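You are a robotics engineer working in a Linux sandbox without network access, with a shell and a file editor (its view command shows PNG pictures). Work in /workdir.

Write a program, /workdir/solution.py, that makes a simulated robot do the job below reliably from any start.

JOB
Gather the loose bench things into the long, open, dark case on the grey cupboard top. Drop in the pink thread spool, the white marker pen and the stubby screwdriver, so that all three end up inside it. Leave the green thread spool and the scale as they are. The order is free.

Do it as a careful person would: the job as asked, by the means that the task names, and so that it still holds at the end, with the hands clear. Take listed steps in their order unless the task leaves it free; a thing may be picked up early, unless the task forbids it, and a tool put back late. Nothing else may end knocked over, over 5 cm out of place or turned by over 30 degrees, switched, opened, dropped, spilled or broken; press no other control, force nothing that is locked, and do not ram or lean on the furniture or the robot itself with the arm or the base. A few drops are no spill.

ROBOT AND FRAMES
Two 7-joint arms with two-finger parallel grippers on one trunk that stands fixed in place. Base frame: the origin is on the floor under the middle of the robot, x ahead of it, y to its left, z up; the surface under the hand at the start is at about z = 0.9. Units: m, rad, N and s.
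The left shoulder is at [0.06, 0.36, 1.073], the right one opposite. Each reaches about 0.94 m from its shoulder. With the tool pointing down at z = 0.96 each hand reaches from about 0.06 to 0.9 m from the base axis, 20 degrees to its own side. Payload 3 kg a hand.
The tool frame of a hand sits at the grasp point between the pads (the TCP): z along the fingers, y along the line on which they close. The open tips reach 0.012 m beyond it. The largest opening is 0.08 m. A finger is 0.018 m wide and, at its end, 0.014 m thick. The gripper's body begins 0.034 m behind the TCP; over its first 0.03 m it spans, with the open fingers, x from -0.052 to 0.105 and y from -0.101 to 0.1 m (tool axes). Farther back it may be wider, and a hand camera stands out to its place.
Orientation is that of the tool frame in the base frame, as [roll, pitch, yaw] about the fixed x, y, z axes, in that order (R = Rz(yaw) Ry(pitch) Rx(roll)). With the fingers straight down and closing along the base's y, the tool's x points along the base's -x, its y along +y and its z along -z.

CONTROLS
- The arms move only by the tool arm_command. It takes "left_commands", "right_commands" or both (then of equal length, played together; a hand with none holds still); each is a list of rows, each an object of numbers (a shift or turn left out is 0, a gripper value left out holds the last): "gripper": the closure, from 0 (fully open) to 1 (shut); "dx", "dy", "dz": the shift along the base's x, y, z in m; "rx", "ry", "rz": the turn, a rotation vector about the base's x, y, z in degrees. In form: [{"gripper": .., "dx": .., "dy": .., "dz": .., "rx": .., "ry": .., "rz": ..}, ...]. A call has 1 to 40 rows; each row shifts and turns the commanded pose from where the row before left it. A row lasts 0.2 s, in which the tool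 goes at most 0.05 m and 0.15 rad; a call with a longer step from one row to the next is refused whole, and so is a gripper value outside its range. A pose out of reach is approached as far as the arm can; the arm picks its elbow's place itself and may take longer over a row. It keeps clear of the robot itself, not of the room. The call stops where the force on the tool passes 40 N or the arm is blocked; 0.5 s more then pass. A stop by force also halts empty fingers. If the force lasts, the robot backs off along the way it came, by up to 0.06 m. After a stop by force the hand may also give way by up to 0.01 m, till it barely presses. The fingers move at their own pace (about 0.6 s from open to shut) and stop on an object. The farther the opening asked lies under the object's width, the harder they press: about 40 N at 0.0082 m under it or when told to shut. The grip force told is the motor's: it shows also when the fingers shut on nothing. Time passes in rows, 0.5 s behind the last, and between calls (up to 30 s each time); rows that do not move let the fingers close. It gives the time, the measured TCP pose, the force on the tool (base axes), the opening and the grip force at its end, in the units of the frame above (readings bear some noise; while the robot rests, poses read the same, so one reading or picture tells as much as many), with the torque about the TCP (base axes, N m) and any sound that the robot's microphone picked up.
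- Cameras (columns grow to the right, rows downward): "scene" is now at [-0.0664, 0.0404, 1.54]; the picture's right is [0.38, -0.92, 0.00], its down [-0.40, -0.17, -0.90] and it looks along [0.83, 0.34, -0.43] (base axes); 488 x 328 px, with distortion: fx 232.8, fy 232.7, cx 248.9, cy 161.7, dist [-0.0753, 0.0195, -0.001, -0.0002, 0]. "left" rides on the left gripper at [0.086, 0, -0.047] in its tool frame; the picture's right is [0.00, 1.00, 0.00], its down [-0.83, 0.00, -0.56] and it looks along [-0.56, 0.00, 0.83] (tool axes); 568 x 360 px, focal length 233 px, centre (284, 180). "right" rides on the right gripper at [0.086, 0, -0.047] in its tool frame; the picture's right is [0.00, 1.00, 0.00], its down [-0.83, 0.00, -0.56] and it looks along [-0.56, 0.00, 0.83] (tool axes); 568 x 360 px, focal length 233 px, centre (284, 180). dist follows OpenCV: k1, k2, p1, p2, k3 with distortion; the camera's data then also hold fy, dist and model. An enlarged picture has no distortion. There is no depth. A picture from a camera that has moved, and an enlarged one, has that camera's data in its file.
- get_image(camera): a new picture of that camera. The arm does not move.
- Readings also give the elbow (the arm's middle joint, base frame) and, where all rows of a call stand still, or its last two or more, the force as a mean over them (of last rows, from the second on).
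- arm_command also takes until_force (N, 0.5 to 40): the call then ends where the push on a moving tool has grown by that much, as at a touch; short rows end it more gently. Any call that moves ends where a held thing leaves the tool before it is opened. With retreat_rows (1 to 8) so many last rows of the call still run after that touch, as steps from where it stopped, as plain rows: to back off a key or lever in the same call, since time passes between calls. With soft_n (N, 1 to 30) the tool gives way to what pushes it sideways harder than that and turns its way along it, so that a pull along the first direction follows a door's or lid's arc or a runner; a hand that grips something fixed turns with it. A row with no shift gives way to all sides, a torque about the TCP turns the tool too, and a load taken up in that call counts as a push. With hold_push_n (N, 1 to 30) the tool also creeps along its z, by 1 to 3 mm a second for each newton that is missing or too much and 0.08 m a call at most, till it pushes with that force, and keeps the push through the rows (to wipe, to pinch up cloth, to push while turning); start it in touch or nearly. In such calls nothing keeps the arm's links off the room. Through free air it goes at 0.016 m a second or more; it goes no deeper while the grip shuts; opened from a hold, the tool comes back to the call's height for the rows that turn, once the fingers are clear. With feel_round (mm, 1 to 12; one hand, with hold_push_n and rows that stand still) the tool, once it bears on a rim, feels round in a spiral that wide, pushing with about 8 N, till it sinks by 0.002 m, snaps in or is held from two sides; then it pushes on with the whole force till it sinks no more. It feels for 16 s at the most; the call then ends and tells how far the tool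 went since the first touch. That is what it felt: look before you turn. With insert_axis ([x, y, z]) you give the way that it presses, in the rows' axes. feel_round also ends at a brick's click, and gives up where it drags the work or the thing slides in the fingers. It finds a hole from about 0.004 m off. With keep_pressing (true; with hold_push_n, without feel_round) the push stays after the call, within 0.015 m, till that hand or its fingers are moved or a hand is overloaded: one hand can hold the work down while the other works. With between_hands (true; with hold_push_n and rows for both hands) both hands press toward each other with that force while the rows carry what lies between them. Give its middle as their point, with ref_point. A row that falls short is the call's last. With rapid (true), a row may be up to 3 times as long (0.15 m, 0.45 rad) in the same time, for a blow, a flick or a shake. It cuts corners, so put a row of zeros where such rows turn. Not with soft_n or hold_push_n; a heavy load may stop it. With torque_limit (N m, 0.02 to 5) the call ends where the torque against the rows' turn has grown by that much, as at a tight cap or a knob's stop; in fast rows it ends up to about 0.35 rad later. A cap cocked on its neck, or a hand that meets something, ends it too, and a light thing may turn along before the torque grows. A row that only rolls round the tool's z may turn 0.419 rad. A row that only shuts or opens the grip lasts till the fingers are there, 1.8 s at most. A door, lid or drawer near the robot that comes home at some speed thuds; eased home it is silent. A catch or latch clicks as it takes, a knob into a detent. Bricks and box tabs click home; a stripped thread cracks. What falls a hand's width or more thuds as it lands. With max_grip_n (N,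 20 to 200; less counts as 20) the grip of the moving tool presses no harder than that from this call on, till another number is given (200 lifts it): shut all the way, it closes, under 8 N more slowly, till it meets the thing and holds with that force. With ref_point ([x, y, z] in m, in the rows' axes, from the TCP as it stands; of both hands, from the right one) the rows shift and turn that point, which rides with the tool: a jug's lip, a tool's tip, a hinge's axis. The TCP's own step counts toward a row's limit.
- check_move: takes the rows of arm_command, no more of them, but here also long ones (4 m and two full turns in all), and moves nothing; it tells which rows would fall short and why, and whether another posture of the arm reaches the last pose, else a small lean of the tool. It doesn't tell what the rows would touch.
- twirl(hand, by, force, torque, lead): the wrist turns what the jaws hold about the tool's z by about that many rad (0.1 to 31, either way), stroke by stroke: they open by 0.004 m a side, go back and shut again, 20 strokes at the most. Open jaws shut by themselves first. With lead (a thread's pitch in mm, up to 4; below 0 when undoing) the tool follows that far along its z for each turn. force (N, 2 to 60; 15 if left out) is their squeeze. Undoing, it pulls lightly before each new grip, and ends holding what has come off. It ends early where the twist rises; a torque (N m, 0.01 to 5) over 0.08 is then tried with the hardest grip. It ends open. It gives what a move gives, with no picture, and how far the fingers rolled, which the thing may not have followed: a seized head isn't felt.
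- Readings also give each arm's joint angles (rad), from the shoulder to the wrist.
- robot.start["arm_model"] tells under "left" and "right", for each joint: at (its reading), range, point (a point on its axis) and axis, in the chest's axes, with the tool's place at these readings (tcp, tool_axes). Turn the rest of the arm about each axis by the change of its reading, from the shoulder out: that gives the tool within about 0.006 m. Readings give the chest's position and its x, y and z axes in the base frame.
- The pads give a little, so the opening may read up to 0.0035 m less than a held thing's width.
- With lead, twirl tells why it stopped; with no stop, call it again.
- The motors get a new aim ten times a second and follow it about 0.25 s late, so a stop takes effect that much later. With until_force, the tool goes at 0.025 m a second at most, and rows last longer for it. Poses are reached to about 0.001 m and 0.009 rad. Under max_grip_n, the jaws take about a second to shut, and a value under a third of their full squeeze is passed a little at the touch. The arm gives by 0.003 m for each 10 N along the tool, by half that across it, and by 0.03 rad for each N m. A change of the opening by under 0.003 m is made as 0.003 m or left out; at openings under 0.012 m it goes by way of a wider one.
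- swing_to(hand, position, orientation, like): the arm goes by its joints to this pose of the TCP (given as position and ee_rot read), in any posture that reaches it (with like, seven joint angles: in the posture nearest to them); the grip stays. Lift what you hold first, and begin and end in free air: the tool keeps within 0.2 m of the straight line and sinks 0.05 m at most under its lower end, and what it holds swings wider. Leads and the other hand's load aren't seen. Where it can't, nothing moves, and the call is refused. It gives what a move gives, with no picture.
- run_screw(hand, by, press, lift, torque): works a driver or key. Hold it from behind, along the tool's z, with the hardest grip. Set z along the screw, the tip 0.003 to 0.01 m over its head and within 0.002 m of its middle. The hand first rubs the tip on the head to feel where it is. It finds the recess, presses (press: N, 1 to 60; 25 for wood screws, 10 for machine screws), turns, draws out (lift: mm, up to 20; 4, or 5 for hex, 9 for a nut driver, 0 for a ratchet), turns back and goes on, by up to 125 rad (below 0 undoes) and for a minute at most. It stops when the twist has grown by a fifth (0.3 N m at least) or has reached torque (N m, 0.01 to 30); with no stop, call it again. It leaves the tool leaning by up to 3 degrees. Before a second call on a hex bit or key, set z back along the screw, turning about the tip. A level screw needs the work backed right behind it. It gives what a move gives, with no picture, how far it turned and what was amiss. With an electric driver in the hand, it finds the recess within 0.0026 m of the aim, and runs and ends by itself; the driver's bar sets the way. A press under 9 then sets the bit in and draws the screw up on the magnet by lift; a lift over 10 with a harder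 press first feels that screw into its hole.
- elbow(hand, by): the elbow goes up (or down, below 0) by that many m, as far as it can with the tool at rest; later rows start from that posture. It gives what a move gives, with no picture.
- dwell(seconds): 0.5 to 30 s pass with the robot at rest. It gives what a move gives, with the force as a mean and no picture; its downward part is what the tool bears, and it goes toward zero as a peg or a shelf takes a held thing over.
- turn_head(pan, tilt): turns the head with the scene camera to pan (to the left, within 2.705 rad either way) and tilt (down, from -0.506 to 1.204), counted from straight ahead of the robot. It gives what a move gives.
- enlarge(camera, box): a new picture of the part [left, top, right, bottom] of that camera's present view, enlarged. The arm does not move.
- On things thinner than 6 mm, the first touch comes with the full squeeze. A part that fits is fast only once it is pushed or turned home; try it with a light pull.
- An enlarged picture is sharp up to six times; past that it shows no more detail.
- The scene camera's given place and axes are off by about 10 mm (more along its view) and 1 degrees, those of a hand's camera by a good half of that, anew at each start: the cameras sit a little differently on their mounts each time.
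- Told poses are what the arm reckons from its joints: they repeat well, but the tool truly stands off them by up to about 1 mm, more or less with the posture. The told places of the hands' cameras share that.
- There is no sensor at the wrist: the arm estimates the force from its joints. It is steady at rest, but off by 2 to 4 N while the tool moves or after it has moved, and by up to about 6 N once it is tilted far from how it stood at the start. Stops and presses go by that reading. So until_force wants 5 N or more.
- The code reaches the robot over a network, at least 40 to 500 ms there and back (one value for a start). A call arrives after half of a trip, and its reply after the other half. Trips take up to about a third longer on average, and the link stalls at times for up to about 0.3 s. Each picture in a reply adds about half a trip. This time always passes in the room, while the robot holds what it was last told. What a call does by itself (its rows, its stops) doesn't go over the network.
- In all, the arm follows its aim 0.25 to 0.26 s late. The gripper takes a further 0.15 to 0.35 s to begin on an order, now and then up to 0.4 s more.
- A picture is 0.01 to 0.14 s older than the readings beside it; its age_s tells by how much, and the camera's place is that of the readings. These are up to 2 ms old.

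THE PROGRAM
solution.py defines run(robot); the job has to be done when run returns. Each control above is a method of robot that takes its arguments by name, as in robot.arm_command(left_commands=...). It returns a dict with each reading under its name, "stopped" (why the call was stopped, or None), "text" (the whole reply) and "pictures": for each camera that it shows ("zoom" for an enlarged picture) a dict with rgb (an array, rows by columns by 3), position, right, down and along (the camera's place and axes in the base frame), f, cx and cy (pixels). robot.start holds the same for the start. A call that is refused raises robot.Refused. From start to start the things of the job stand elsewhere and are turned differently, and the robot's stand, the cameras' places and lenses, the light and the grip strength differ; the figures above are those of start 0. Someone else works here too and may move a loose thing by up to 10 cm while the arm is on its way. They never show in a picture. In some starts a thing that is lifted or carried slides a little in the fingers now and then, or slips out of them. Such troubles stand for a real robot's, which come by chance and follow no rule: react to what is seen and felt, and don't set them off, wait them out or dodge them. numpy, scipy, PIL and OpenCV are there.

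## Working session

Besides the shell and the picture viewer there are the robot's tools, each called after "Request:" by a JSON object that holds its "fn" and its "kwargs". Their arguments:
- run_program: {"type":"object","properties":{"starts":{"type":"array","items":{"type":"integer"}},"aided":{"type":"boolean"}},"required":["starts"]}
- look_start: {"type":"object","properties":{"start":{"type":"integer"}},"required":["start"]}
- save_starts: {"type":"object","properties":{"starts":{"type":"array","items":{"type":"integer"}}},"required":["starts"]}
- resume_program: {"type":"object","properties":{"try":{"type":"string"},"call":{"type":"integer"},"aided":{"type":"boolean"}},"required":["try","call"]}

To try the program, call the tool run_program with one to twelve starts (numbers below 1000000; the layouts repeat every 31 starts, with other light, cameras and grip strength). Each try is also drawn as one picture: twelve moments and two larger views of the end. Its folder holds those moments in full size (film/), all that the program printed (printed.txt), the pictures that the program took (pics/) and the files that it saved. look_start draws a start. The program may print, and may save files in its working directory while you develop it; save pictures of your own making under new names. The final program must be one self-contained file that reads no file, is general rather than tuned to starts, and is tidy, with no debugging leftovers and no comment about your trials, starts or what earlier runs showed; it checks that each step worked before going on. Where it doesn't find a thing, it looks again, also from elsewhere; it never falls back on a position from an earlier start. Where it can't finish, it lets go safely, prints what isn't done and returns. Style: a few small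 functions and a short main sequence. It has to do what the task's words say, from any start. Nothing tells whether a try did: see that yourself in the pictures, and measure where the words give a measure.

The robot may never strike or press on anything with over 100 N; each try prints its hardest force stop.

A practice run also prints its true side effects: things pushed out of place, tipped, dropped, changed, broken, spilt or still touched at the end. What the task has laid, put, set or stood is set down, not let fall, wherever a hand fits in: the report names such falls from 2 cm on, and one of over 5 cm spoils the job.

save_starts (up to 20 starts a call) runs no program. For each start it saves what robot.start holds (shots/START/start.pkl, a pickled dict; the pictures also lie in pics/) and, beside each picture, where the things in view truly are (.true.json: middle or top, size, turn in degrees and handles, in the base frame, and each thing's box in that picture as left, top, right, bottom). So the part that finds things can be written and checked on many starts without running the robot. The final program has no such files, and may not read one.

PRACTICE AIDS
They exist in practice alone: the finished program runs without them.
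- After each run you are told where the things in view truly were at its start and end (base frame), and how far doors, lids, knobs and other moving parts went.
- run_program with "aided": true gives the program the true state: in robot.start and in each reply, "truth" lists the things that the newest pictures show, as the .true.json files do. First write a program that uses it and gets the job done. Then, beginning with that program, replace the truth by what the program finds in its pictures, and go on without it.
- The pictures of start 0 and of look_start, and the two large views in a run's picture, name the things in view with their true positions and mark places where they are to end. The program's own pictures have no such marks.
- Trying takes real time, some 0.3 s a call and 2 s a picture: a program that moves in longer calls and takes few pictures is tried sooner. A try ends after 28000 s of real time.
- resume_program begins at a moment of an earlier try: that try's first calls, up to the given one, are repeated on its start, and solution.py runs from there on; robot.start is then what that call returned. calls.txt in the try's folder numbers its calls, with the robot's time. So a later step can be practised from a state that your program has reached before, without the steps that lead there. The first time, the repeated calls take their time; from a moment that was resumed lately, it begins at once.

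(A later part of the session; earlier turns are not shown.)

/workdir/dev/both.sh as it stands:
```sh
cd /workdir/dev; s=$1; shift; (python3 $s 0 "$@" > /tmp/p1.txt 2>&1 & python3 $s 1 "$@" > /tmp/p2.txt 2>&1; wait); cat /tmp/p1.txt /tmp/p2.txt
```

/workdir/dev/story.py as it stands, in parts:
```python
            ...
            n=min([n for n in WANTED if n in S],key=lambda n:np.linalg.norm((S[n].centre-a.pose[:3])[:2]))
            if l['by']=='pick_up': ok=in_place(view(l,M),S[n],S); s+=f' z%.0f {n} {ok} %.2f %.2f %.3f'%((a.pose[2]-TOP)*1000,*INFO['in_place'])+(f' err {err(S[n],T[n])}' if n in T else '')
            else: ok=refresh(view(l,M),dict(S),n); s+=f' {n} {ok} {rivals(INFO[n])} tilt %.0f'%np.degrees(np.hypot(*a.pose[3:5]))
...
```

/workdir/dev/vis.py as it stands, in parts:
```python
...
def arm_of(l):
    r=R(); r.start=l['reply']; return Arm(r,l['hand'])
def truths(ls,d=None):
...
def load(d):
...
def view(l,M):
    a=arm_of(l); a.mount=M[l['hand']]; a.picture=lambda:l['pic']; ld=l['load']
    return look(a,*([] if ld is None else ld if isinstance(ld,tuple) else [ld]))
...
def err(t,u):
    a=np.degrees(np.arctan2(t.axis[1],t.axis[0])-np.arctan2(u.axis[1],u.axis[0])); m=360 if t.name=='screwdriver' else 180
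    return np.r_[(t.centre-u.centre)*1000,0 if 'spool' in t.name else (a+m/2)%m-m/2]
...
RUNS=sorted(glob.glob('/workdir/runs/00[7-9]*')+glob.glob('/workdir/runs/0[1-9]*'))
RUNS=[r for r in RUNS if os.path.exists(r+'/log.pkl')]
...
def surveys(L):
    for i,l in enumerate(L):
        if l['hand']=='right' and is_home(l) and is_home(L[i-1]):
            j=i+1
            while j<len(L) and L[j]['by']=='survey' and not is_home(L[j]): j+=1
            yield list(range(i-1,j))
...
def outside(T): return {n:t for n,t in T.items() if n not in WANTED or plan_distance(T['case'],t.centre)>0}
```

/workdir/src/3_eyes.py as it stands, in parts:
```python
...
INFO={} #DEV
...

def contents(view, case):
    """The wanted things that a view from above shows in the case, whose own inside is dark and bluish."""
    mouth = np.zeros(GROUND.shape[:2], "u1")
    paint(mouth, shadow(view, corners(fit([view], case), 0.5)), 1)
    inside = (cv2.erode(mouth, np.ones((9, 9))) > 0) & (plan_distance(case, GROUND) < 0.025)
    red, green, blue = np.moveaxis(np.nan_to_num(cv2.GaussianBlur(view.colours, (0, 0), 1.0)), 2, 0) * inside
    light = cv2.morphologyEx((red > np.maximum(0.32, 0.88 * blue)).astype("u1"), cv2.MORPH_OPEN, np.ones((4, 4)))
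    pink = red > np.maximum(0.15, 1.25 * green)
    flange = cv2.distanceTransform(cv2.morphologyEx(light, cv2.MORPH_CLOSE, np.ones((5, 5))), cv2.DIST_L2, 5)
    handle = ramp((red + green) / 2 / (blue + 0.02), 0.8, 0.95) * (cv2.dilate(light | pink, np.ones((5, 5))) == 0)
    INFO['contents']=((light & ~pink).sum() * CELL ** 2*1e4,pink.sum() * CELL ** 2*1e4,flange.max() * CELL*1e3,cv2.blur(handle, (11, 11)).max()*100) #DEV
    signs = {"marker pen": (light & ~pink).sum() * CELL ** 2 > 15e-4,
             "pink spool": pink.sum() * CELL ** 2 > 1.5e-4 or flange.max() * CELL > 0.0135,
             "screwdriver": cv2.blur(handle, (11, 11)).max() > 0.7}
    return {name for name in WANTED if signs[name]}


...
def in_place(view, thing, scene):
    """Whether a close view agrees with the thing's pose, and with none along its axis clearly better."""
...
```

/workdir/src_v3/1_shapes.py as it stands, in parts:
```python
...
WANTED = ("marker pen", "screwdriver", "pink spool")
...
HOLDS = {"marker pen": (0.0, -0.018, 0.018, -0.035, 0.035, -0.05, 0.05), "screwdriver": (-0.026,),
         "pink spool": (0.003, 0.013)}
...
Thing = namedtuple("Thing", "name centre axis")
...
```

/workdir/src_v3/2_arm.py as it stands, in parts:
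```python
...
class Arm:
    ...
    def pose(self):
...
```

Request:
{"fn": "run_program", "kwargs": {"starts": [69,38,7,70,71,72,73,74,75,76,77,78], "aided": true}}

```text
start 69: the program ran to its end; ended at 235 s after 87 calls; force stops 0; side effects: none; picture: runs/012_start69/film.png
truly, at the start (base frame, m): thread spool middle [0.907, -0.193, 0.921], turned 90.0 degrees; black case of eyelet boxes middle [0.893, -0.095, 0.943], turned 175.0 degrees; marker pen middle [0.595, -0.045, 0.909], turned -84.0 degrees; stubby screwdriver middle [0.712, 0.251, 0.916], turned 50.0 degrees; kitchen scale tare button middle [0.584, -0.335, 0.919], slid to -0.0 (shut 0.0, open 0.002); kitchen scale middle [0.67, -0.28, 0.909], turned -90.0 degrees
truly, at the end (base frame, m): thread spool middle [0.923, -0.085, 0.918], turned -147.0 degrees; black case of eyelet boxes middle [0.893, -0.095, 0.943], turned 175.0 degrees; marker pen middle [0.843, -0.08, 0.913], turned 161.0 degrees; stubby screwdriver middle [0.822, -0.1, 0.922], turned 20.0 degrees
truly, parts that move: kitchen scale tare button slides from 0 (shut) to 2 (open) mm: -0 at the start, -0 to -0 on the way, -0 at the end; packing cupboard door turns from 0 (shut) to 108 (open) degrees: 0 at the start, 0 to 0 on the way, 0 at the end
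All three things are in the case.

start 38: the program ran to its end; ended at 437 s after 139 calls; force stops 0; side effects: none; picture: runs/012_start38/film.png
truly, at the start (base frame, m): thread spool middle [0.907, -0.193, 0.921], turned 90.0 degrees; black case of eyelet boxes middle [0.893, -0.095, 0.943], turned 175.0 degrees; marker pen middle [0.595, -0.045, 0.909], turned -84.0 degrees; stubby screwdriver middle [0.712, 0.251, 0.916], turned 50.0 degrees; kitchen scale tare button middle [0.584, -0.335, 0.919], slid to -0.0 (shut 0.0, open 0.002); kitchen scale middle [0.67, -0.28, 0.909], turned -90.0 degrees
truly, at the end (base frame, m): thread spool middle [0.914, -0.101, 0.927], turned 100.0 degrees; black case of eyelet boxes middle [0.893, -0.095, 0.943], turned 175.0 degrees; marker pen middle [0.875, -0.072, 0.921], turned 159.0 degrees; stubby screwdriver middle [0.824, -0.069, 0.92], turned 27.0 degrees
truly, parts that move: kitchen scale tare button slides from 0 (shut) to 2 (open) mm: -0 at the start, -0 to -0 on the way, -0 at the end; packing cupboard door turns from 0 (shut) to 108 (open) degrees: 0 at the start, 0 to 0 on the way, 0 at the end
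Looking again: the right arm fell short: stopped in row 8 (right hand): the held thing left the tool; the commanded pose is now the measured one.
Looking again: the left arm fell short: stopped in row 4 (left hand): the held thing left the tool; the commanded pose is now the measured one.
All three things are in the case.

start 7: the program ran to its end; ended at 213 s after 85 calls; force stops 0; side effects: none; picture: runs/012_start7/film.png
truly, at the start (base frame, m): thread spool middle [0.907, -0.193, 0.921], turned 90.0 degrees; black case of eyelet boxes middle [0.893, -0.095, 0.943], turned 175.0 degrees; marker pen middle [0.595, -0.045, 0.909], turned -84.0 degrees; stubby screwdriver middle [0.712, 0.251, 0.916], turned 50.0 degrees; kitchen scale tare button middle [0.584, -0.335, 0.919], slid to -0.0 (shut 0.0, open 0.002); kitchen scale middle [0.67, -0.28, 0.909], turned -90.0 degrees
truly, at the end (base frame, m): thread spool middle [0.987, -0.077, 0.918], turned 55.0 degrees; black case of eyelet boxes middle [0.893, -0.095, 0.943], turned 175.0 degrees; marker pen middle [0.845, -0.074, 0.912], turned 155.0 degrees; stubby screwdriver middle [0.832, -0.101, 0.918], turned 28.0 degrees
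truly, parts that move: kitchen scale tare button slides from 0 (shut) to 2 (open) mm: -0 at the start, -0 to -0 on the way, -0 at the end; packing cupboard door turns from 0 (shut) to 108 (open) degrees: 0 at the start, 0 to 0 on the way, 0 at the end
All three things are in the case.

start 70: the program ran to its end; ended at 240 s after 98 calls; force stops 0; side effects: none; picture: runs/012_start70/film.png
truly, at the start (base frame, m): thread spool middle [0.718, 0.019, 0.921], turned -167.0 degrees; black case of eyelet boxes middle [0.85, -0.124, 0.943], turned 178.0 degrees; marker pen middle [0.708, 0.127, 0.909], turned -82.0 degrees; stubby screwdriver middle [0.766, 0.27, 0.916], turned -72.0 degrees; kitchen scale tare button middle [0.584, -0.335, 0.919], slid to -0.0 (shut 0.0, open 0.002); kitchen scale middle [0.67, -0.28, 0.909], turned -90.0 degrees; thread spool middle [0.86, -0.241, 0.921], turned 0.0 degrees
truly, at the end (base frame, m): thread spool middle [0.778, -0.127, 0.925], turned -157.0 degrees; black case of eyelet boxes middle [0.85, -0.124, 0.943], turned 178.0 degrees; marker pen middle [0.878, -0.123, 0.913], turned -177.0 degrees; stubby screwdriver middle [0.785, -0.084, 0.918], turned 17.0 degrees
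truly, parts that move: kitchen scale tare button slides from 0 (shut) to 2 (open) mm: -0 at the start, -0 to -0 on the way, -0 at the end
Looking again: the pink spool is not where it was.
All three things are in the case.

start 71: the program ran to its end; ended at 214 s after 85 calls; force stops 0; side effects: none; picture: runs/012_start71/film.png
truly, at the start (base frame, m): thread spool middle [0.691, -0.142, 0.921], turned 166.0 degrees; black case of eyelet boxes middle [0.825, 0.158, 0.943], turned 75.0 degrees; marker pen middle [0.644, 0.042, 0.909], turned 10.0 degrees; stubby screwdriver middle [0.633, 0.211, 0.916], turned 83.0 degrees; kitchen scale tare button middle [0.634, -0.335, 0.919], slid to -0.0 (shut 0.0, open 0.002); kitchen scale middle [0.72, -0.28, 0.909], turned -90.0 degrees; thread spool middle [0.859, -0.2, 0.921], turned 0.0 degrees
truly, at the end (base frame, m): thread spool middle [0.817, 0.254, 0.925], turned 37.0 degrees; black case of eyelet boxes middle [0.825, 0.158, 0.943], turned 76.0 degrees; marker pen middle [0.813, 0.171, 0.913], turned 59.0 degrees; stubby screwdriver middle [0.802, 0.09, 0.92], turned -130.0 degrees
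truly, parts that move: kitchen scale tare button slides from 0 (shut) to 2 (open) mm: -0 at the start, -0 to -0 on the way, -0 at the end; packing cupboard door turns from 0 (shut) to 108 (open) degrees: 0 at the start, 0 to 0 on the way, 0 at the end
All three things are in the case.

start 72: the program ran to its end; ended at 586 s after 190 calls; force stops 0; side effects: none; picture: runs/012_start72/film.png
truly, at the start (base frame, m): thread spool middle [0.555, 0.051, 0.921], turned 132.0 degrees; black case of eyelet boxes middle [0.943, 0.047, 0.943], turned -93.0 degrees; marker pen middle [0.567, -0.029, 0.909], turned -163.0 degrees; stubby screwdriver middle [0.698, -0.103, 0.916], turned -25.0 degrees; kitchen scale tare button middle [0.584, -0.335, 0.919], slid to -0.0 (shut 0.0, open 0.002); kitchen scale middle [0.67, -0.28, 0.909], turned -90.0 degrees
truly, at the end (base frame, m): thread spool middle [0.955, 0.147, 0.925], turned 116.0 degrees; black case of eyelet boxes middle [0.943, 0.047, 0.943], turned -93.0 degrees; marker pen middle [0.97, 0.106, 0.914], turned 77.0 degrees; stubby screwdriver middle [0.95, 0.021, 0.914], turned 131.0 degrees
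truly, parts that move: kitchen scale tare button slides from 0 (shut) to 2 (open) mm: -0 at the start, -0 to -0 on the way, -0 at the end; packing cupboard door turns from 0 (shut) to 108 (open) degrees: 0 at the start, 0 to 0 on the way, 0 at the end
Looking again: the left arm fell short: stopped in row 5 (left hand): the held thing left the tool; the commanded pose is now the measured one.
Looking again: the left arm fell short: stopped in row 17 (left hand): the held thing left the tool; the commanded pose is now the measured one.
Looking again: the left arm fell short: stopped in row 10 (left hand): the held thing left the tool; the commanded pose is now the measured one.
Looking again: the right arm fell short: stopped in row 4 (right hand): the held thing left the tool; the commanded pose is now the measured one.
All three things are in the case.

start 73: the program ran to its end; ended at 545 s after 187 calls; force stops 0; side effects: none; picture: runs/012_start73/film.png
truly, at the start (base frame, m): thread spool middle [0.834, -0.194, 0.921], turned 92.0 degrees; black case of eyelet boxes middle [0.921, 0.113, 0.943], turned -125.0 degrees; marker pen middle [0.642, 0.251, 0.909], turned -39.0 degrees; stubby screwdriver middle [0.609, -0.079, 0.916], turned 112.0 degrees; kitchen scale middle [0.67, -0.28, 0.909], turned -90.0 degrees; kitchen scale tare button middle [0.584, -0.335, 0.919], slid to -0.0 (shut 0.0, open 0.002)
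truly, at the end (base frame, m): thread spool middle [0.829, 0.039, 0.925], turned -3.0 degrees; black case of eyelet boxes middle [0.92, 0.113, 0.943], turned -125.0 degrees; marker pen middle [0.936, 0.09, 0.913], turned 58.0 degrees; stubby screwdriver middle [0.891, 0.095, 0.913], turned 32.0 degrees
truly, parts that move: kitchen scale tare button slides from 0 (shut) to 2 (open) mm: -0 at the start, -0 to -0 on the way, -0 at the end; packing cupboard door turns from 0 (shut) to 108 (open) degrees: 0 at the start, 0 to 0 on the way, 0 at the end
Looking again: the screwdriver is not where it was.
Looking again: the left arm fell short: stopped in row 5 (left hand): the held thing left the tool; the commanded pose is now the measured one.
Looking again: the right arm fell short: stopped in row 5 (right hand): the held thing left the tool; the commanded pose is now the measured one.
Looking again: the left arm fell short: stopped in row 5 (left hand): the held thing left the tool; the commanded pose is now the measured one.
All three things are in the case.

start 74: the program ran to its end; ended at 222 s after 84 calls; force stops 0; side effects: none; picture: runs/012_start74/film.png
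truly, at the start (base frame, m): thread spool middle [0.669, -0.047, 0.921], turned -5.0 degrees; black case of eyelet boxes middle [0.891, 0.177, 0.943], turned 131.0 degrees; marker pen middle [0.559, 0.06, 0.909], turned 34.0 degrees; stubby screwdriver middle [0.631, 0.218, 0.916], turned 15.0 degrees; kitchen scale tare button middle [0.584, -0.335, 0.919], slid to -0.0 (shut 0.0, open 0.002); kitchen scale middle [0.67, -0.28, 0.909], turned -90.0 degrees
truly, at the end (base frame, m): thread spool middle [0.936, 0.134, 0.918], turned 78.0 degrees; black case of eyelet boxes middle [0.891, 0.177, 0.943], turned 131.0 degrees; marker pen middle [0.838, 0.215, 0.913], turned -49.0 degrees; stubby screwdriver middle [0.849, 0.232, 0.926], turned -99.0 degrees
truly, parts that move: kitchen scale tare button slides from 0 (shut) to 2 (open) mm: -0 at the start, -0 to -0 on the way, -0 at the end; packing cupboard door turns from 0 (shut) to 108 (open) degrees: 0 at the start, 0 to 0 on the way, 0 at the end
All three things are in the case.

start 75: the program ran to its end; ended at 413 s after 137 calls; force stops 0; side effects: none; picture: runs/012_start75/film.png
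truly, at the start (base frame, m): thread spool middle [0.741, -0.089, 0.921], turned 48.0 degrees; black case of eyelet boxes middle [0.958, 0.113, 0.943], turned -59.0 degrees; marker pen middle [0.528, -0.096, 0.909], turned 163.0 degrees; stubby screwdriver middle [0.635, 0.126, 0.916], turned -90.0 degrees; kitchen scale tare button middle [0.584, -0.335, 0.919], slid to -0.0 (shut 0.0, open 0.002); kitchen scale middle [0.67, -0.28, 0.909], turned -90.0 degrees
truly, at the end (base frame, m): thread spool middle [0.884, 0.172, 0.918], turned -150.0 degrees; black case of eyelet boxes middle [0.958, 0.113, 0.943], turned -59.0 degrees; marker pen middle [0.963, 0.163, 0.914], turned 112.0 degrees; stubby screwdriver middle [0.921, 0.166, 0.92], turned -75.0 degrees
truly, parts that move: kitchen scale tare button slides from 0 (shut) to 2 (open) mm: -0 at the start, -0 to -0 on the way, -0 at the end; packing cupboard door turns from 0 (shut) to 108 (open) degrees: 0 at the start, 0 to 0 on the way, 0 at the end
Looking again: the screwdriver is not where it was.
Looking again: the left arm fell short: stopped in row 5 (left hand): the held thing left the tool; the commanded pose is now the measured one.
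All three things are in the case.

start 76: the program ran to its end; ended at 200 s after 83 calls; force stops 0; side effects: none; picture: runs/012_start76/film.png
truly, at the start (base frame, m): thread spool middle [0.878, -0.195, 0.921], turned 120.0 degrees; black case of eyelet boxes middle [0.9, 0.059, 0.943], turned 85.0 degrees; marker pen middle [0.536, -0.094, 0.909], turned -128.0 degrees; stubby screwdriver middle [0.717, 0.2, 0.916], turned 93.0 degrees; kitchen scale tare button middle [0.584, -0.335, 0.919], slid to -0.0 (shut 0.0, open 0.002); kitchen scale middle [0.67, -0.28, 0.909], turned -90.0 degrees
truly, at the end (base frame, m): thread spool middle [0.915, -0.017, 0.918], turned 131.0 degrees; black case of eyelet boxes middle [0.9, 0.059, 0.943], turned 85.0 degrees; marker pen middle [0.889, 0.11, 0.913], turned -96.0 degrees; stubby screwdriver middle [0.89, -0.004, 0.918], turned -108.0 degrees
truly, parts that move: kitchen scale tare button slides from 0 (shut) to 2 (open) mm: -0 at the start, -0 to -0 on the way, -0 at the end; packing cupboard door turns from 0 (shut) to 108 (open) degrees: 0 at the start, 0 to 0 on the way, 0 at the end
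All three things are in the case.

start 77: the program ran to its end; ended at 196 s after 84 calls; force stops 0; side effects: none; picture: runs/012_start77/film.png
truly, at the start (base frame, m): thread spool middle [0.527, 0.19, 0.921], turned -44.0 degrees; black case of eyelet boxes middle [0.924, 0.189, 0.943], turned 29.0 degrees; marker pen middle [0.65, -0.078, 0.909], turned 59.0 degrees; stubby screwdriver middle [0.537, 0.074, 0.916], turned 99.0 degrees; kitchen scale middle [0.67, -0.28, 0.909], turned -90.0 degrees; kitchen scale tare button middle [0.584, -0.335, 0.919], slid to -0.0 (shut 0.0, open 0.002); thread spool middle [0.86, -0.081, 0.921], turned 0.0 degrees
truly, at the end (base frame, m): thread spool middle [1.026, 0.27, 0.918], turned -151.0 degrees; black case of eyelet boxes middle [0.924, 0.189, 0.943], turned 29.0 degrees; marker pen middle [0.89, 0.142, 0.912], turned 34.0 degrees; stubby screwdriver middle [0.826, 0.175, 0.915], turned 40.0 degrees
truly, parts that move: kitchen scale tare button slides from 0 (shut) to 2 (open) mm: -0 at the start, -0 to -0 on the way, -0 at the end; packing cupboard door turns from 0 (shut) to 108 (open) degrees: 0 at the start, 0 to 0 on the way, 0 at the end
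All three things are in the case.

start 78: the program ran to its end; ended at 213 s after 83 calls; force stops 0; side effects: none; picture: runs/012_start78/film.png
truly, at the start (base frame, m): thread spool middle [0.658, 0.0, 0.921], turned -38.0 degrees; black case of eyelet boxes middle [0.923, 0.125, 0.943], turned 0.0 degrees; marker pen middle [0.871, -0.119, 0.909], turned 179.0 degrees; stubby screwdriver middle [0.626, 0.164, 0.916], turned 58.0 degrees; kitchen scale tare button middle [0.584, -0.285, 0.919], slid to -0.0 (shut 0.0, open 0.002); kitchen scale middle [0.67, -0.23, 0.909], turned -90.0 degrees
truly, at the end (base frame, m): thread spool middle [0.853, 0.15, 0.918], turned -51.0 degrees; black case of eyelet boxes middle [0.923, 0.125, 0.943], turned -1.0 degrees; marker pen middle [0.842, 0.119, 0.913], turned -167.0 degrees; stubby screwdriver middle [0.972, 0.135, 0.918], turned 30.0 degrees
truly, parts that move: kitchen scale tare button slides from 0 (shut) to 2 (open) mm: -0 at the start, -0 to -0 on the way, -0 at the end; packing cupboard door turns from 0 (shut) to 108 (open) degrees: 0 at the start, 0 to 0 on the way, 0 at the end
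All three things are in the case.
```

```bash
cd /workdir; ls runs/012_start72; sed -n 1,12p runs/012_start72/calls.txt | cut -c1-220; cd dev; (python3 story.py 012_start72 012_start38 > /tmp/s1.txt 2>&1 & python3 story.py 012_start73 012_start75 > /tmp/s2.txt 2>&1; wait); cat /tmp/s1.txt /tmp/s2.txt | cut -c1-170
```

```text
calls.txt
film
film.png
log.pkl
pics
printed.txt
solution.py
1 1.0 s arm_command
2 2.8 s swing_to
3 4.2 s arm_command
4 4.3 s get_image
5 5.8 s arm_command
6 6.8 s arm_command
7 8.4 s swing_to
8 9.8 s arm_command
9 9.9 s get_image
10 11.4 s arm_command
11 11.5 s get_image
12 12.0 s get_image
/workdir/runs/012_start72 [array([-5.3, -0.7,  8.7,  0.1]), array([-0.1,  3.6, -6. , -0.4])]
   3 l approach  screwdriver True [0.84] tilt 0
   4 l pick_up  z67 screwdriver True 0.85 0.46 0.001 err [-1.8  1.6 -4.1 -3.2]
   5 l survey  MOVED screwdriver [25. 13.  0.]
   8 l approach  pink spool True [0.84] tilt 0
   9 l pick_up  z75 pink spool True 0.83 1.00 0.000 err [-0.6 -1.3  0.5  0. ]
   10 l survey  MOVED pink spool [ 90. 140.  -7.]
   17 l approach  marker pen True [0.86] tilt 0
   18 l pick_up  z64 marker pen True 0.89 0.84 0.002 err [ 0.1 -2.5  0.   0.4]
   19 l pick_up  z14 marker pen True 0.89 0.91 0.000 err [ 0.1 -2.5  0.   0.4]
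   20 l survey  MOVED marker pen [79. 28.  0.]
   27 l approach  marker pen True [0.84] tilt 0
   28 l pick_up  z65 marker pen True 0.88 0.84 0.001 err [-1.3 -3.   0.  -0.4]
   29 l pick_up  z14 marker pen True 0.86 0.95 0.001 err [-1.3 -3.   0.  -0.4]
   30 l drop_in  True 0.90 0.92 0.009 tilt 49 err [-0.6  2.2  0.  -0.3]
   34 l approach  pink spool True [0.87] tilt 0
   35 l pick_up  z64 pink spool True 0.87 0.45 0.001 err [-0.6  0.4  0.   0. ]
   36 l drop_in  True 0.90 0.00 0.009 tilt 49 err [-0.7  4.8  0.   0.2]
   40 r approach  screwdriver True [0.78] tilt 0
   41 r pick_up  z67 screwdriver True 0.78 0.51 0.002 err [4.9 3.1 1.5 9. ]
   42 l survey  MOVED screwdriver [-2.  4.  0.]
   45 r approach  screwdriver True [0.84] tilt 6
   46 r pick_up  z67 screwdriver True 0.85 0.48 0.002 err [ 1.2  2.3 -4.1 -1.2]
   47 r drop_in  True 0.86 0.85 0.005 tilt 49 err [-0.7  4.5  0.   0.1]
/workdir/runs/012_start38 [array([-0.7,  2.7, -4. ,  0.1]), array([-3.1,  1.6, -3.6,  0. ])]
   3 r approach  marker pen True [0.82] tilt 0
   4 r pick_up  z64 marker pen True 0.85 0.83 0.001 err [ 0.1 -2.3  0.   0.2]
   5 r pick_up  z14 marker pen True 0.79 0.91 0.001 err [ 0.1 -2.3  0.   0.2]
   6 l survey  MOVED marker pen [48. -6.  0.]
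   9 l approach  screwdriver True [0.83] tilt 0
   10 l pick_up  z67 screwdriver True 0.85 0.47 0.002 err [ 0.2 -1.4 -4.1 -3. ]
   11 l survey  MOVED screwdriver [-21.  12.   1.]
   18 l approach  screwdriver True [0.81] tilt 0
   19 l pick_up  z68 screwdriver True 0.82 0.63 0.001 err [ 2.8 -1.4  0.5 -5.5]
   20 l drop_in  True 0.87 0.89 0.005 tilt 28 err [ 0.6  0.6  0.  -0.1]
   24 r approach  marker pen True [0.87] tilt 5
   25 r pick_up  z68 marker pen True 0.87 0.85 0.001 err [-0.5 -3.3  0.  -0.3]
   26 r pick_up  z17 marker pen True 0.90 0.88 0.000 err [-0.5 -3.3  0.  -0.3]
   27 r drop_in  True 0.84 0.71 0.009 tilt 20 err [0.5 0.8 0.  0.2]
   31 r approach  pink spool True [0.75] tilt 44
   32 r approach  pink spool True [0.84] tilt 40
   33 r pick_up  z92 pink spool True 0.86 1.00 0.001 err [-1.8 -1.7  0.5  0. ]
   34 r drop_in  True 0.84 0.75 0.006 tilt 35 err [-0.   0.5  0.   0.1]
/workdir/runs/012_start73 [array([2.4, 3.5, 4.2, 0.1]), array([ 0.2,  2.1,  1.6, -0.1])]
   3 l approach  marker pen True [0.83] tilt 0
   4 l pick_up  z65 marker pen True 0.85 0.83 0.002 err [ 0.2  0.4  0.  -1. ]
   5 l pick_up  z14 marker pen True 0.83 0.91 0.001 err [ 0.2  0.4  0.  -1. ]
   6 l drop_in  True 0.95 1.00 0.006 tilt 35 err [2.6 1.4 0.  0. ]
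   10 l approach  screwdriver True [0.81] tilt 0
   11 l pick_up  MOVED screwdriver [ 46. -49.   0.] z67 screwdriver False 0.30 1.94 0.021 err [-44.   52.3   1.5   4.6]
   12 l survey  MOVED screwdriver [ 4. -5.  0.]
   15 r approach  pink spool True [0.88] tilt 8
   16 r pick_up  z74 pink spool True 0.91 1.00 0.000 err [-2.  -1.   0.5  0. ]
   17 r drop_in  True 0.87 0.84 0.010 tilt 35 err [ 1.3 -0.3  0.  -0.1]
   21 l approach  screwdriver True [0.73] tilt 6
   22 l pick_up  z68 screwdriver True 0.73 0.79 0.002 err [ 2.7  1.3  1.5 -0.1]
   23 l survey  MOVED screwdriver [ 9. 12.  0.]
   26 r approach  screwdriver True [0.83] tilt 20
   27 r pick_up  z68 screwdriver True 0.83 0.36 0.001 err [  6.1 -41.5   1.5 171.8]
   28 l survey  MOVED screwdriver [12. 28.  0.]
   35 l approach  screwdriver True [0.8] tilt 6
   36 l pick_up  z68 screwdriver True 0.78 0.60 0.001 err [0.8 2.8 1.5 3.1]
   37 l survey  MOVED screwdriver [32.  6.  0.]
   44 r approach  screwdriver True [0.84] tilt 0
   45 r pick_up  z67 screwdriver True 0.85 0.44 0.000 err [ 0.7 -2.3 -4.1  3.1]
   46 r drop_in  True 0.76 0.89 0.008 tilt 42 err [2.4 0.1 0.  0.1]
/workdir/runs/012_start75 [array([ 6.1,  0.9,  7. , -0.2]), array([0.7, 4.9, 0.3, 0.7])]
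   3 l approach  marker pen True [0.76] tilt 0
   4 l pick_up  z64 marker pen True 0.76 0.87 0.003 err [-0.1 -4.   0.  -0.6]
   5 l pick_up  z14 marker pen True 0.64 1.01 0.002 err [-0.1 -4.   0.  -0.6]
   6 l drop_in  True 0.95 1.08 0.003 tilt 42 err [ 1.2 -0.2  0.   0. ]
   10 l approach  screwdriver True [0.83] tilt 0
   11 l pick_up  MOVED screwdriver [68. 23.  1.] z67 screwdriver False 0.00 0.00 0.000 err [-66.2 -19.9  -5.1   1.4]
   12 l survey  MOVED screwdriver [ 3.  0. -1.]
   15 l approach  screwdriver True [0.82] tilt 0
   16 l pick_up  z67 screwdriver True 0.84 0.46 0.002 err [ 1.7  1.4 -4.1 -2.8]
   17 l survey  MOVED screwdriver [26.  2.  0.]
   24 l approach  pink spool True [0.75] tilt 16
   25 l pick_up  z75 pink spool True 0.75 1.00 0.001 err [-0.3 -0.4  0.5  0. ]
   26 l drop_in  True 0.93 0.83 0.003 tilt 28 err [ 1.5 -0.1  0.  -0.1]
   30 l approach  screwdriver True [0.84] tilt 6
   31 l pick_up  z68 screwdriver True 0.84 0.52 0.001 err [ 0.7 -2.   1.5 -1.2]
   32 l drop_in  True 0.81 0.78 0.002 tilt 28 err [ 1.8 -0.5  0.   0.2]
```

View /workdir/runs/012_start72/film.png

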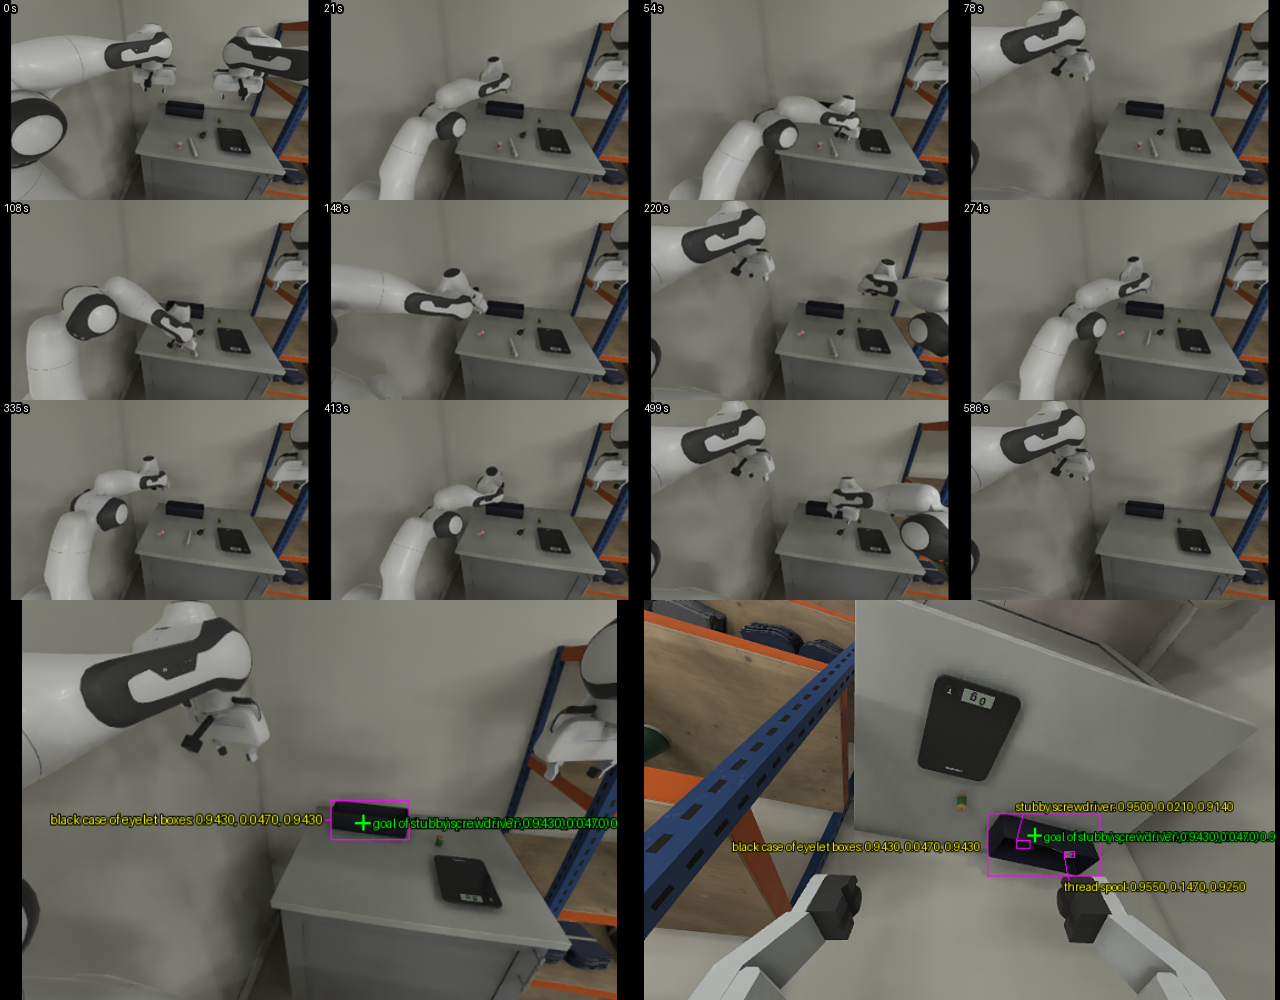

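Request:
{"fn": "run_program", "kwargs": {"starts": [79,80,81,82,83,84,85,86,87,88,89,90], "aided": true}}

```text
start 79: the program ran to its end; ended at 258 s after 108 calls; force stops 0; side effects: none; picture: runs/013_start79/film.png
truly, at the start (base frame, m): thread spool middle [0.737, -0.04, 0.921], turned 92.0 degrees; black case of eyelet boxes middle [0.935, 0.13, 0.943], turned 24.0 degrees; marker pen middle [0.663, -0.161, 0.909], turned 7.0 degrees; stubby screwdriver middle [0.577, -0.077, 0.916], turned 99.0 degrees; kitchen scale tare button middle [0.584, -0.335, 0.919], slid to -0.0 (shut 0.0, open 0.002); kitchen scale middle [0.67, -0.28, 0.909], turned -90.0 degrees
truly, at the end (base frame, m): thread spool middle [0.878, 0.066, 0.918], turned 114.0 degrees; black case of eyelet boxes middle [0.935, 0.13, 0.943], turned 24.0 degrees; marker pen middle [0.892, 0.098, 0.926], turned -149.0 degrees; stubby screwdriver middle [0.886, 0.13, 0.92], turned 40.0 degrees
truly, parts that move: kitchen scale tare button slides from 0 (shut) to 2 (open) mm: -0 at the start, -0 to -0 on the way, -0 at the end; packing cupboard door turns from 0 (shut) to 108 (open) degrees: 0 at the start, 0 to 0 on the way, 0 at the end
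Looking again: the fingers missed the screwdriver.
All three things are in the case.

start 80: the program ran to its end; ended at 222 s after 87 calls; force stops 0; side effects: none; picture: runs/013_start80/film.png
truly, at the start (base frame, m): thread spool middle [0.789, -0.008, 0.921], turned 93.0 degrees; black case of eyelet boxes middle [0.957, 0.093, 0.943], turned 104.0 degrees; marker pen middle [0.608, 0.062, 0.909], turned -119.0 degrees; stubby screwdriver middle [0.777, 0.147, 0.916], turned -28.0 degrees; kitchen scale tare button middle [0.584, -0.285, 0.919], slid to -0.0 (shut 0.0, open 0.002); kitchen scale middle [0.67, -0.23, 0.909], turned -90.0 degrees
truly, at the end (base frame, m): thread spool middle [0.912, 0.22, 0.918], turned -65.0 degrees; black case of eyelet boxes middle [0.957, 0.093, 0.943], turned 104.0 degrees; marker pen middle [0.973, 0.143, 0.914], turned 102.0 degrees; stubby screwdriver middle [0.941, 0.161, 0.92], turned -82.0 degrees
truly, parts that move: kitchen scale tare button slides from 0 (shut) to 2 (open) mm: -0 at the start, -0 to -0 on the way, -0 at the end; packing cupboard door turns from 0 (shut) to 108 (open) degrees: 0 at the start, 0 to 0 on the way, 0 at the end
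All three things are in the case.

start 81: the program ran to its end; ended at 271 s after 100 calls; force stops 0; side effects: none; picture: runs/013_start81/film.png
truly, at the start (base frame, m): thread spool middle [0.556, -0.01, 0.921], turned -19.0 degrees; black case of eyelet boxes middle [0.919, 0.089, 0.943], turned 90.0 degrees; marker pen middle [0.784, 0.046, 0.909], turned 85.0 degrees; stubby screwdriver middle [0.641, 0.059, 0.916], turned 22.0 degrees; kitchen scale middle [0.67, -0.28, 0.909], turned -90.0 degrees; kitchen scale tare button middle [0.584, -0.335, 0.919], slid to -0.0 (shut 0.0, open 0.002)
truly, at the end (base frame, m): thread spool middle [0.885, 0.183, 0.918], turned -178.0 degrees; black case of eyelet boxes middle [0.919, 0.09, 0.943], turned 90.0 degrees; marker pen middle [0.911, 0.145, 0.913], turned -100.0 degrees; stubby screwdriver middle [0.947, 0.192, 0.92], turned 81.0 degrees
truly, parts that move: kitchen scale tare button slides from 0 (shut) to 2 (open) mm: -0 at the start, -0 to -0 on the way, -0 at the end; packing cupboard door turns from 0 (shut) to 108 (open) degrees: 0 at the start, 0 to 0 on the way, 0 at the end
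All three things are in the case.

start 82: the program ran to its end; ended at 221 s after 88 calls; force stops 0; side effects: none; picture: runs/013_start82/film.png
truly, at the start (base frame, m): thread spool middle [0.557, -0.06, 0.921], turned 133.0 degrees; black case of eyelet boxes middle [0.938, 0.19, 0.943], turned 97.0 degrees; marker pen middle [0.695, 0.226, 0.909], turned 3.0 degrees; stubby screwdriver middle [0.597, 0.333, 0.916], turned -163.0 degrees; kitchen scale tare button middle [0.634, -0.285, 0.919], slid to -0.0 (shut 0.0, open 0.002); kitchen scale middle [0.72, -0.23, 0.909], turned -90.0 degrees
truly, at the end (base frame, m): thread spool middle [0.93, 0.247, 0.918], turned -176.0 degrees; black case of eyelet boxes middle [0.938, 0.19, 0.943], turned 97.0 degrees; marker pen middle [0.973, 0.237, 0.914], turned 97.0 degrees; stubby screwdriver middle [0.934, 0.168, 0.92], turned -85.0 degrees
truly, parts that move: kitchen scale tare button slides from 0 (shut) to 2 (open) mm: -0 at the start, -0 to -0 on the way, -0 at the end; packing cupboard door turns from 0 (shut) to 108 (open) degrees: 0 at the start, 0 to 0 on the way, 0 at the end
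All three things are in the case.

start 83: the program ran to its end; ended at 330 s after 116 calls; force stops 0; side effects: none; picture: runs/013_start83/film.png
truly, at the start (base frame, m): thread spool middle [0.834, -0.165, 0.921], turned 160.0 degrees; black case of eyelet boxes middle [0.891, 0.056, 0.943], turned -168.0 degrees; marker pen middle [0.798, 0.225, 0.909], turned 12.0 degrees; stubby screwdriver middle [0.636, -0.026, 0.916], turned -123.0 degrees; kitchen scale middle [0.67, -0.28, 0.909], turned -90.0 degrees; kitchen scale tare button middle [0.584, -0.335, 0.919], slid to -0.0 (shut 0.0, open 0.002)
truly, at the end (base frame, m): thread spool middle [0.805, 0.002, 0.918], turned -79.0 degrees; black case of eyelet boxes middle [0.891, 0.056, 0.943], turned -168.0 degrees; marker pen middle [0.86, 0.035, 0.925], turned 19.0 degrees; stubby screwdriver middle [0.799, 0.059, 0.92], turned 170.0 degrees
truly, parts that move: kitchen scale tare button slides from 0 (shut) to 2 (open) mm: -0 at the start, -0 to -0 on the way, -0 at the end; packing cupboard door turns from 0 (shut) to 108 (open) degrees: 0 at the start, 0 to 0 on the way, 0 at the end
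Looking again: the marker pen is not where it was.
All three things are in the case.

start 84: the program ran to its end; ended at 564 s after 192 calls; force stops 0; side effects: none; picture: runs/013_start84/film.png
truly, at the start (base frame, m): thread spool middle [0.569, 0.175, 0.921], turned -118.0 degrees; black case of eyelet boxes middle [0.942, 0.086, 0.943], turned 90.0 degrees; marker pen middle [0.613, 0.052, 0.909], turned 104.0 degrees; stubby screwdriver middle [0.663, 0.222, 0.916], turned -121.0 degrees
truly, at the end (base frame, m): thread spool middle [0.928, 0.182, 0.918], turned 138.0 degrees; black case of eyelet boxes middle [0.943, 0.086, 0.943], turned 90.0 degrees; marker pen middle [0.946, 0.141, 0.914], turned 59.0 degrees; stubby screwdriver middle [0.98, 0.042, 0.918], turned -77.0 degrees
truly, parts that move: kitchen scale tare button slides from 0 (shut) to 2 (open) mm: -0 at the start, -0 to -0 on the way, -0 at the end; packing cupboard door turns from 0 (shut) to 108 (open) degrees: 0 at the start, 0 to 0 on the way, 0 at the end
Looking again: the left arm fell short: stopped in row 7 (left hand): the held thing left the tool; the commanded pose is now the measured one.
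Looking again: the left arm fell short: stopped in row 4 (left hand): the held thing left the tool; the commanded pose is now the measured one.
Looking again: the left arm fell short: stopped in row 5 (left hand): the held thing left the tool; the commanded pose is now the measured one.
Looking again: the left arm fell short: stopped in row 6 (left hand): the held thing left the tool; the commanded pose is now the measured one.
All three things are in the case.

start 85: the program ran to its end; ended at 205 s after 84 calls; force stops 0; side effects: none; picture: runs/013_start85/film.png
truly, at the start (base frame, m): thread spool middle [0.812, -0.059, 0.921], turned -160.0 degrees; black case of eyelet boxes middle [0.901, 0.136, 0.943], turned 170.0 degrees; marker pen middle [0.616, -0.123, 0.909], turned 173.0 degrees; stubby screwdriver middle [0.667, 0.22, 0.916], turned -97.0 degrees; kitchen scale tare button middle [0.584, -0.335, 0.919], slid to -0.0 (shut 0.0, open 0.002); kitchen scale middle [0.67, -0.28, 0.909], turned -90.0 degrees
truly, at the end (base frame, m): thread spool middle [0.926, 0.106, 0.918], turned 119.0 degrees; black case of eyelet boxes middle [0.901, 0.135, 0.943], turned 170.0 degrees; marker pen middle [0.828, 0.124, 0.913], turned 154.0 degrees; stubby screwdriver middle [0.961, 0.149, 0.92], turned 0.0 degrees
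truly, parts that move: kitchen scale tare button slides from 0 (shut) to 2 (open) mm: -0 at the start, -0 to -0 on the way, -0 at the end; packing cupboard door turns from 0 (shut) to 108 (open) degrees: 0 at the start, 0 to 0 on the way, 0 at the end
All three things are in the case.

start 86: the program ran to its end; ended at 207 s after 84 calls; force stops 0; side effects: none; picture: runs/013_start86/film.png
truly, at the start (base frame, m): thread spool middle [0.736, 0.036, 0.921], turned 74.0 degrees; black case of eyelet boxes middle [0.928, 0.159, 0.943], turned 79.0 degrees; marker pen middle [0.67, 0.189, 0.909], turned -30.0 degrees; stubby screwdriver middle [0.534, 0.197, 0.916], turned 98.0 degrees; kitchen scale middle [0.67, -0.28, 0.909], turned -90.0 degrees; kitchen scale tare button middle [0.584, -0.335, 0.919], slid to -0.0 (shut 0.0, open 0.002); thread spool middle [0.86, -0.047, 0.921], turned 0.0 degrees
truly, at the end (base frame, m): thread spool middle [0.907, 0.112, 0.925], turned -87.0 degrees; black case of eyelet boxes middle [0.928, 0.159, 0.943], turned 79.0 degrees; marker pen middle [0.967, 0.16, 0.914], turned 79.0 degrees; stubby screwdriver middle [0.928, 0.225, 0.92], turned 96.0 degrees
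truly, parts that move: kitchen scale tare button slides from 0 (shut) to 2 (open) mm: -0 at the start, -0 to -0 on the way, -0 at the end
All three things are in the case.

start 87: the program ran to its end; ended at 216 s after 86 calls; force stops 0; side effects: none; picture: runs/013_start87/film.png
truly, at the start (base frame, m): thread spool middle [0.554, -0.128, 0.921], turned -148.0 degrees; black case of eyelet boxes middle [0.877, -0.043, 0.943], turned -147.0 degrees; marker pen middle [0.619, -0.074, 0.909], turned 69.0 degrees; stubby screwdriver middle [0.598, 0.155, 0.916], turned -44.0 degrees; kitchen scale tare button middle [0.584, -0.335, 0.919], slid to -0.0 (shut 0.0, open 0.002); kitchen scale middle [0.67, -0.28, 0.909], turned -90.0 degrees
truly, at the end (base frame, m): thread spool middle [0.844, -0.038, 0.918], turned -123.0 degrees; black case of eyelet boxes middle [0.877, -0.043, 0.943], turned -147.0 degrees; marker pen middle [0.832, -0.066, 0.929], turned 48.0 degrees; stubby screwdriver middle [0.93, -0.047, 0.913], turned 29.0 degrees
truly, parts that move: kitchen scale tare button slides from 0 (shut) to 2 (open) mm: -0 at the start, -0 to -0 on the way, -0 at the end; packing cupboard door turns from 0 (shut) to 108 (open) degrees: 0 at the start, 0 to 0 on the way, 0 at the end
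All three things are in the case.

start 88: the program ran to its end; ended at 208 s after 84 calls; force stops 0; side effects: none; picture: runs/013_start88/film.png
truly, at the start (base frame, m): thread spool middle [0.695, 0.053, 0.921], turned 104.0 degrees; black case of eyelet boxes middle [0.903, 0.151, 0.943], turned 156.0 degrees; marker pen middle [0.562, 0.017, 0.909], turned -45.0 degrees; stubby screwdriver middle [0.653, 0.239, 0.916], turned -134.0 degrees; kitchen scale tare button middle [0.584, -0.335, 0.919], slid to -0.0 (shut 0.0, open 0.002); kitchen scale middle [0.67, -0.28, 0.909], turned -90.0 degrees
truly, at the end (base frame, m): thread spool middle [1.019, 0.091, 0.918], turned -45.0 degrees; black case of eyelet boxes middle [0.903, 0.151, 0.943], turned 156.0 degrees; marker pen middle [0.85, 0.15, 0.913], turned -30.0 degrees; stubby screwdriver middle [0.835, 0.218, 0.92], turned 148.0 degrees
truly, parts that move: kitchen scale tare button slides from 0 (shut) to 2 (open) mm: -0 at the start, -0 to -0 on the way, -0 at the end; packing cupboard door turns from 0 (shut) to 108 (open) degrees: 0 at the start, 0 to 0 on the way, 0 at the end
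All three things are in the case.

start 89: the program ran to its end; ended at 255 s after 102 calls; force stops 0; side effects: none; picture: runs/013_start89/film.png
truly, at the start (base frame, m): thread spool middle [0.599, 0.083, 0.921], turned 107.0 degrees; black case of eyelet boxes middle [0.818, 0.185, 0.943], turned 72.0 degrees; marker pen middle [0.67, 0.09, 0.909], turned 99.0 degrees; stubby screwdriver middle [0.547, -0.061, 0.916], turned -65.0 degrees; kitchen scale tare button middle [0.584, -0.335, 0.919], slid to -0.0 (shut 0.0, open 0.002); kitchen scale middle [0.67, -0.28, 0.909], turned -90.0 degrees; thread spool middle [0.81, -0.2, 0.921], turned 0.0 degrees
truly, at the end (base frame, m): thread spool middle [0.836, 0.177, 0.918], turned 169.0 degrees; black case of eyelet boxes middle [0.819, 0.184, 0.943], turned 73.0 degrees; marker pen middle [0.828, 0.25, 0.912], turned -111.0 degrees; stubby screwdriver middle [0.801, 0.079, 0.92], turned -80.0 degrees
truly, parts that move: kitchen scale tare button slides from 0 (shut) to 2 (open) mm: -0 at the start, -0 to -0 on the way, -0 at the end; packing cupboard door turns from 0 (shut) to 108 (open) degrees: 0 at the start, 0 to 0 on the way, 0 at the end
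All three things are in the case.

start 90: the program ran to its end; ended at 204 s after 85 calls; force stops 0; side effects: none; picture: runs/013_start90/film.png
truly, at the start (base frame, m): thread spool middle [0.865, -0.218, 0.921], turned -98.0 degrees; black case of eyelet boxes middle [0.803, 0.095, 0.943], turned 170.0 degrees; marker pen middle [0.625, -0.046, 0.909], turned 158.0 degrees; stubby screwdriver middle [0.623, 0.254, 0.916], turned 158.0 degrees; kitchen scale tare button middle [0.584, -0.285, 0.919], slid to -0.0 (shut 0.0, open 0.002); kitchen scale middle [0.67, -0.23, 0.909], turned -90.0 degrees
truly, at the end (base frame, m): thread spool middle [0.725, 0.108, 0.918], turned 59.0 degrees; black case of eyelet boxes middle [0.803, 0.094, 0.943], turned 170.0 degrees; marker pen middle [0.767, 0.14, 0.912], turned 172.0 degrees; stubby screwdriver middle [0.87, 0.087, 0.92], turned -45.0 degrees
truly, parts that move: kitchen scale tare button slides from 0 (shut) to 2 (open) mm: -0 at the start, -0 to -0 on the way, -0 at the end; packing cupboard door turns from 0 (shut) to 108 (open) degrees: 0 at the start, 0 to 0 on the way, 0 at the end
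All three things are in the case.
```

```bash
cd /workdir/dev; python3 story.py 013_start79 | cut -c1-160; cat > t_marg.py <<'E'
from vis import *
C={n:([],[]) for n in range(4)}; P=[]
for d in [r for r in RUNS if r>'/workdir/runs/011'][int(sys.argv[1])::2]:
    L,M=load(d)
    for g in surveys(L):
        if len(g)<3: continue
        l=L[g[2]]; T=truths([L[k] for k in g[:3]],d); v=view(l,M); got=contents(v,T['case']); I=INFO['contents']; out=outside(T)
        ins={n for n in WANTED if n not in out}
        if got!=ins: print(d[-11:],g[2],'contents',got,'true',ins,np.array(I))
        for k,n in enumerate(('marker pen','pink spool','pink spool','screwdriver')): C[k][n in ins].append(I[k])
    for i,l in enumerate(L):
        if l['by']=='pick_up':
            T=truths([l],d); S={n:Thing(*t) for n,t in l['scene'].items()}; a=arm_of(l)
            n=min([n for n in WANTED if n in S],key=lambda n:np.linalg.norm((S[n].centre-a.pose[:3])[:2]))
            if n not in T: continue
            ok=in_place(view(l,M),S[n],S); e=err(S[n],T[n]); h=((S[n].centre+HOLDS[n][0]*S[n].axis)-(T[n].centre+HOLDS[n][0]*T[n].axis))[:2]*1000
            if ok==(np.hypot(*h)>15) or ok and (np.hypot(*h)>6 or abs(e[3])>10): print(d[-11:],i,n,ok,'%.2f %.2f %.3f'%INFO['in_place'],h,e[3].round())
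            if ok: P.append((WANTED.index(n),*INFO['in_place']))
for k in range(4): print(k,'absent max %.1f'%max(C[k][0]),'present lowest',np.sort(C[k][1])[:6])
P=np.array(P); np.set_printoptions(precision=3)
for k in range(3): print(WANTED[k],P[P[:,0]==k,1].min(),P[P[:,0]==k,2:].max(0))
E
sh both.sh t_marg.py
```

```text
/workdir/runs/013_start79 [array([ 0.8,  5. ,  3. , -0.3]), array([ 4.5,  0.1, -5.7, -0.1])]
   3 l approach  pink spool True [0.86] tilt 8
   4 l pick_up  z76 pink spool True 0.89 1.00 0.001 err [-0.1 -1.3  0.5  0. ]
   5 l drop_in  True 0.88 0.69 0.005 tilt 20 err [0.3 1.6 0.  1.6]
   9 l approach  screwdriver True [0.82] tilt 0
   10 l pick_up  MOVED screwdriver [41. -1.  1.] z68 screwdriver True 0.72 0.71 0.010 err [-39.2   1.7  -5.1   0.8]
   11 l survey  MOVED screwdriver [58. -1. -1.]
   14 l approach  screwdriver True [0.66] tilt 6
   15 l pick_up  z67 screwdriver True 0.70 0.71 0.003 err [ 1.8 -3.4  1.5  0.1]
   16 l drop_in  True 0.95 0.95 0.005 tilt 28 err [2.6 2.7 0.  0.7]
   20 r approach  marker pen True [0.87] tilt 0
   21 r approach  marker pen True [0.87] tilt 0
   22 r approach  marker pen True [0.89] tilt 10
   23 r pick_up  z64 marker pen True 0.90 0.82 0.001 err [-2.4 -0.8  0.   0. ]
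   24 r pick_up  z14 marker pen True 0.87 0.84 0.002 err [-2.4 -0.8  0.   0. ]
   25 r drop_in  True 0.95 0.82 0.007 tilt 49 err [2.5 2.9 0.  0.9]
011_start68 25 screwdriver True 0.76 0.47 0.003 [2.8 6. ] -2.0
012_start73 27 screwdriver True 0.83 0.36 0.001 [ 2.5 10.3] 172.0
013_start79 10 screwdriver True 0.72 0.71 0.010 [-39.    2.4] 1.0
013_start83 10 screwdriver True 0.83 0.49 0.001 [4.7 5.1] -1.0
0 absent max 4.0 present lowest [24.5 24.5 24.8 25.  25.  25.1]
1 absent max 0.0 present lowest [1.4 2.4 2.4 2.4 2.5 2.5]
2 absent max 11.6 present lowest [10.  10.  10.8 10.8 11.6 12. ]
3 absent max 44.7 present lowest [75.9 85.4 88.7 89.7 94.7 94.9]
marker pen 0.5248827338218689 [1.013 0.004]
screwdriver 0.6950437426567078 [0.786 0.01 ]
pink spool 0.6893714666366577 [1.    0.003]
013_start84 37 screwdriver True 0.78 0.54 0.002 [5.  5.5] -2.0
0 absent max 10.4 present lowest [22.4 23.4 23.6 24.  24.  24. ]
1 absent max 0.1 present lowest [0.  0.  0.  0.  0.  1.4]
2 absent max 12.0 present lowest [10.  11.6 12.  12.  12.  12.8]
3 absent max 34.7 present lowest [75.5 90.1 91.  92.6 93.7 94.8]
marker pen 0.4169063866138458 [0.973 0.008]
screwdriver 0.716675341129303 [0.606 0.003]
pink spool 0.7386154532432556 [1.    0.002]
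```

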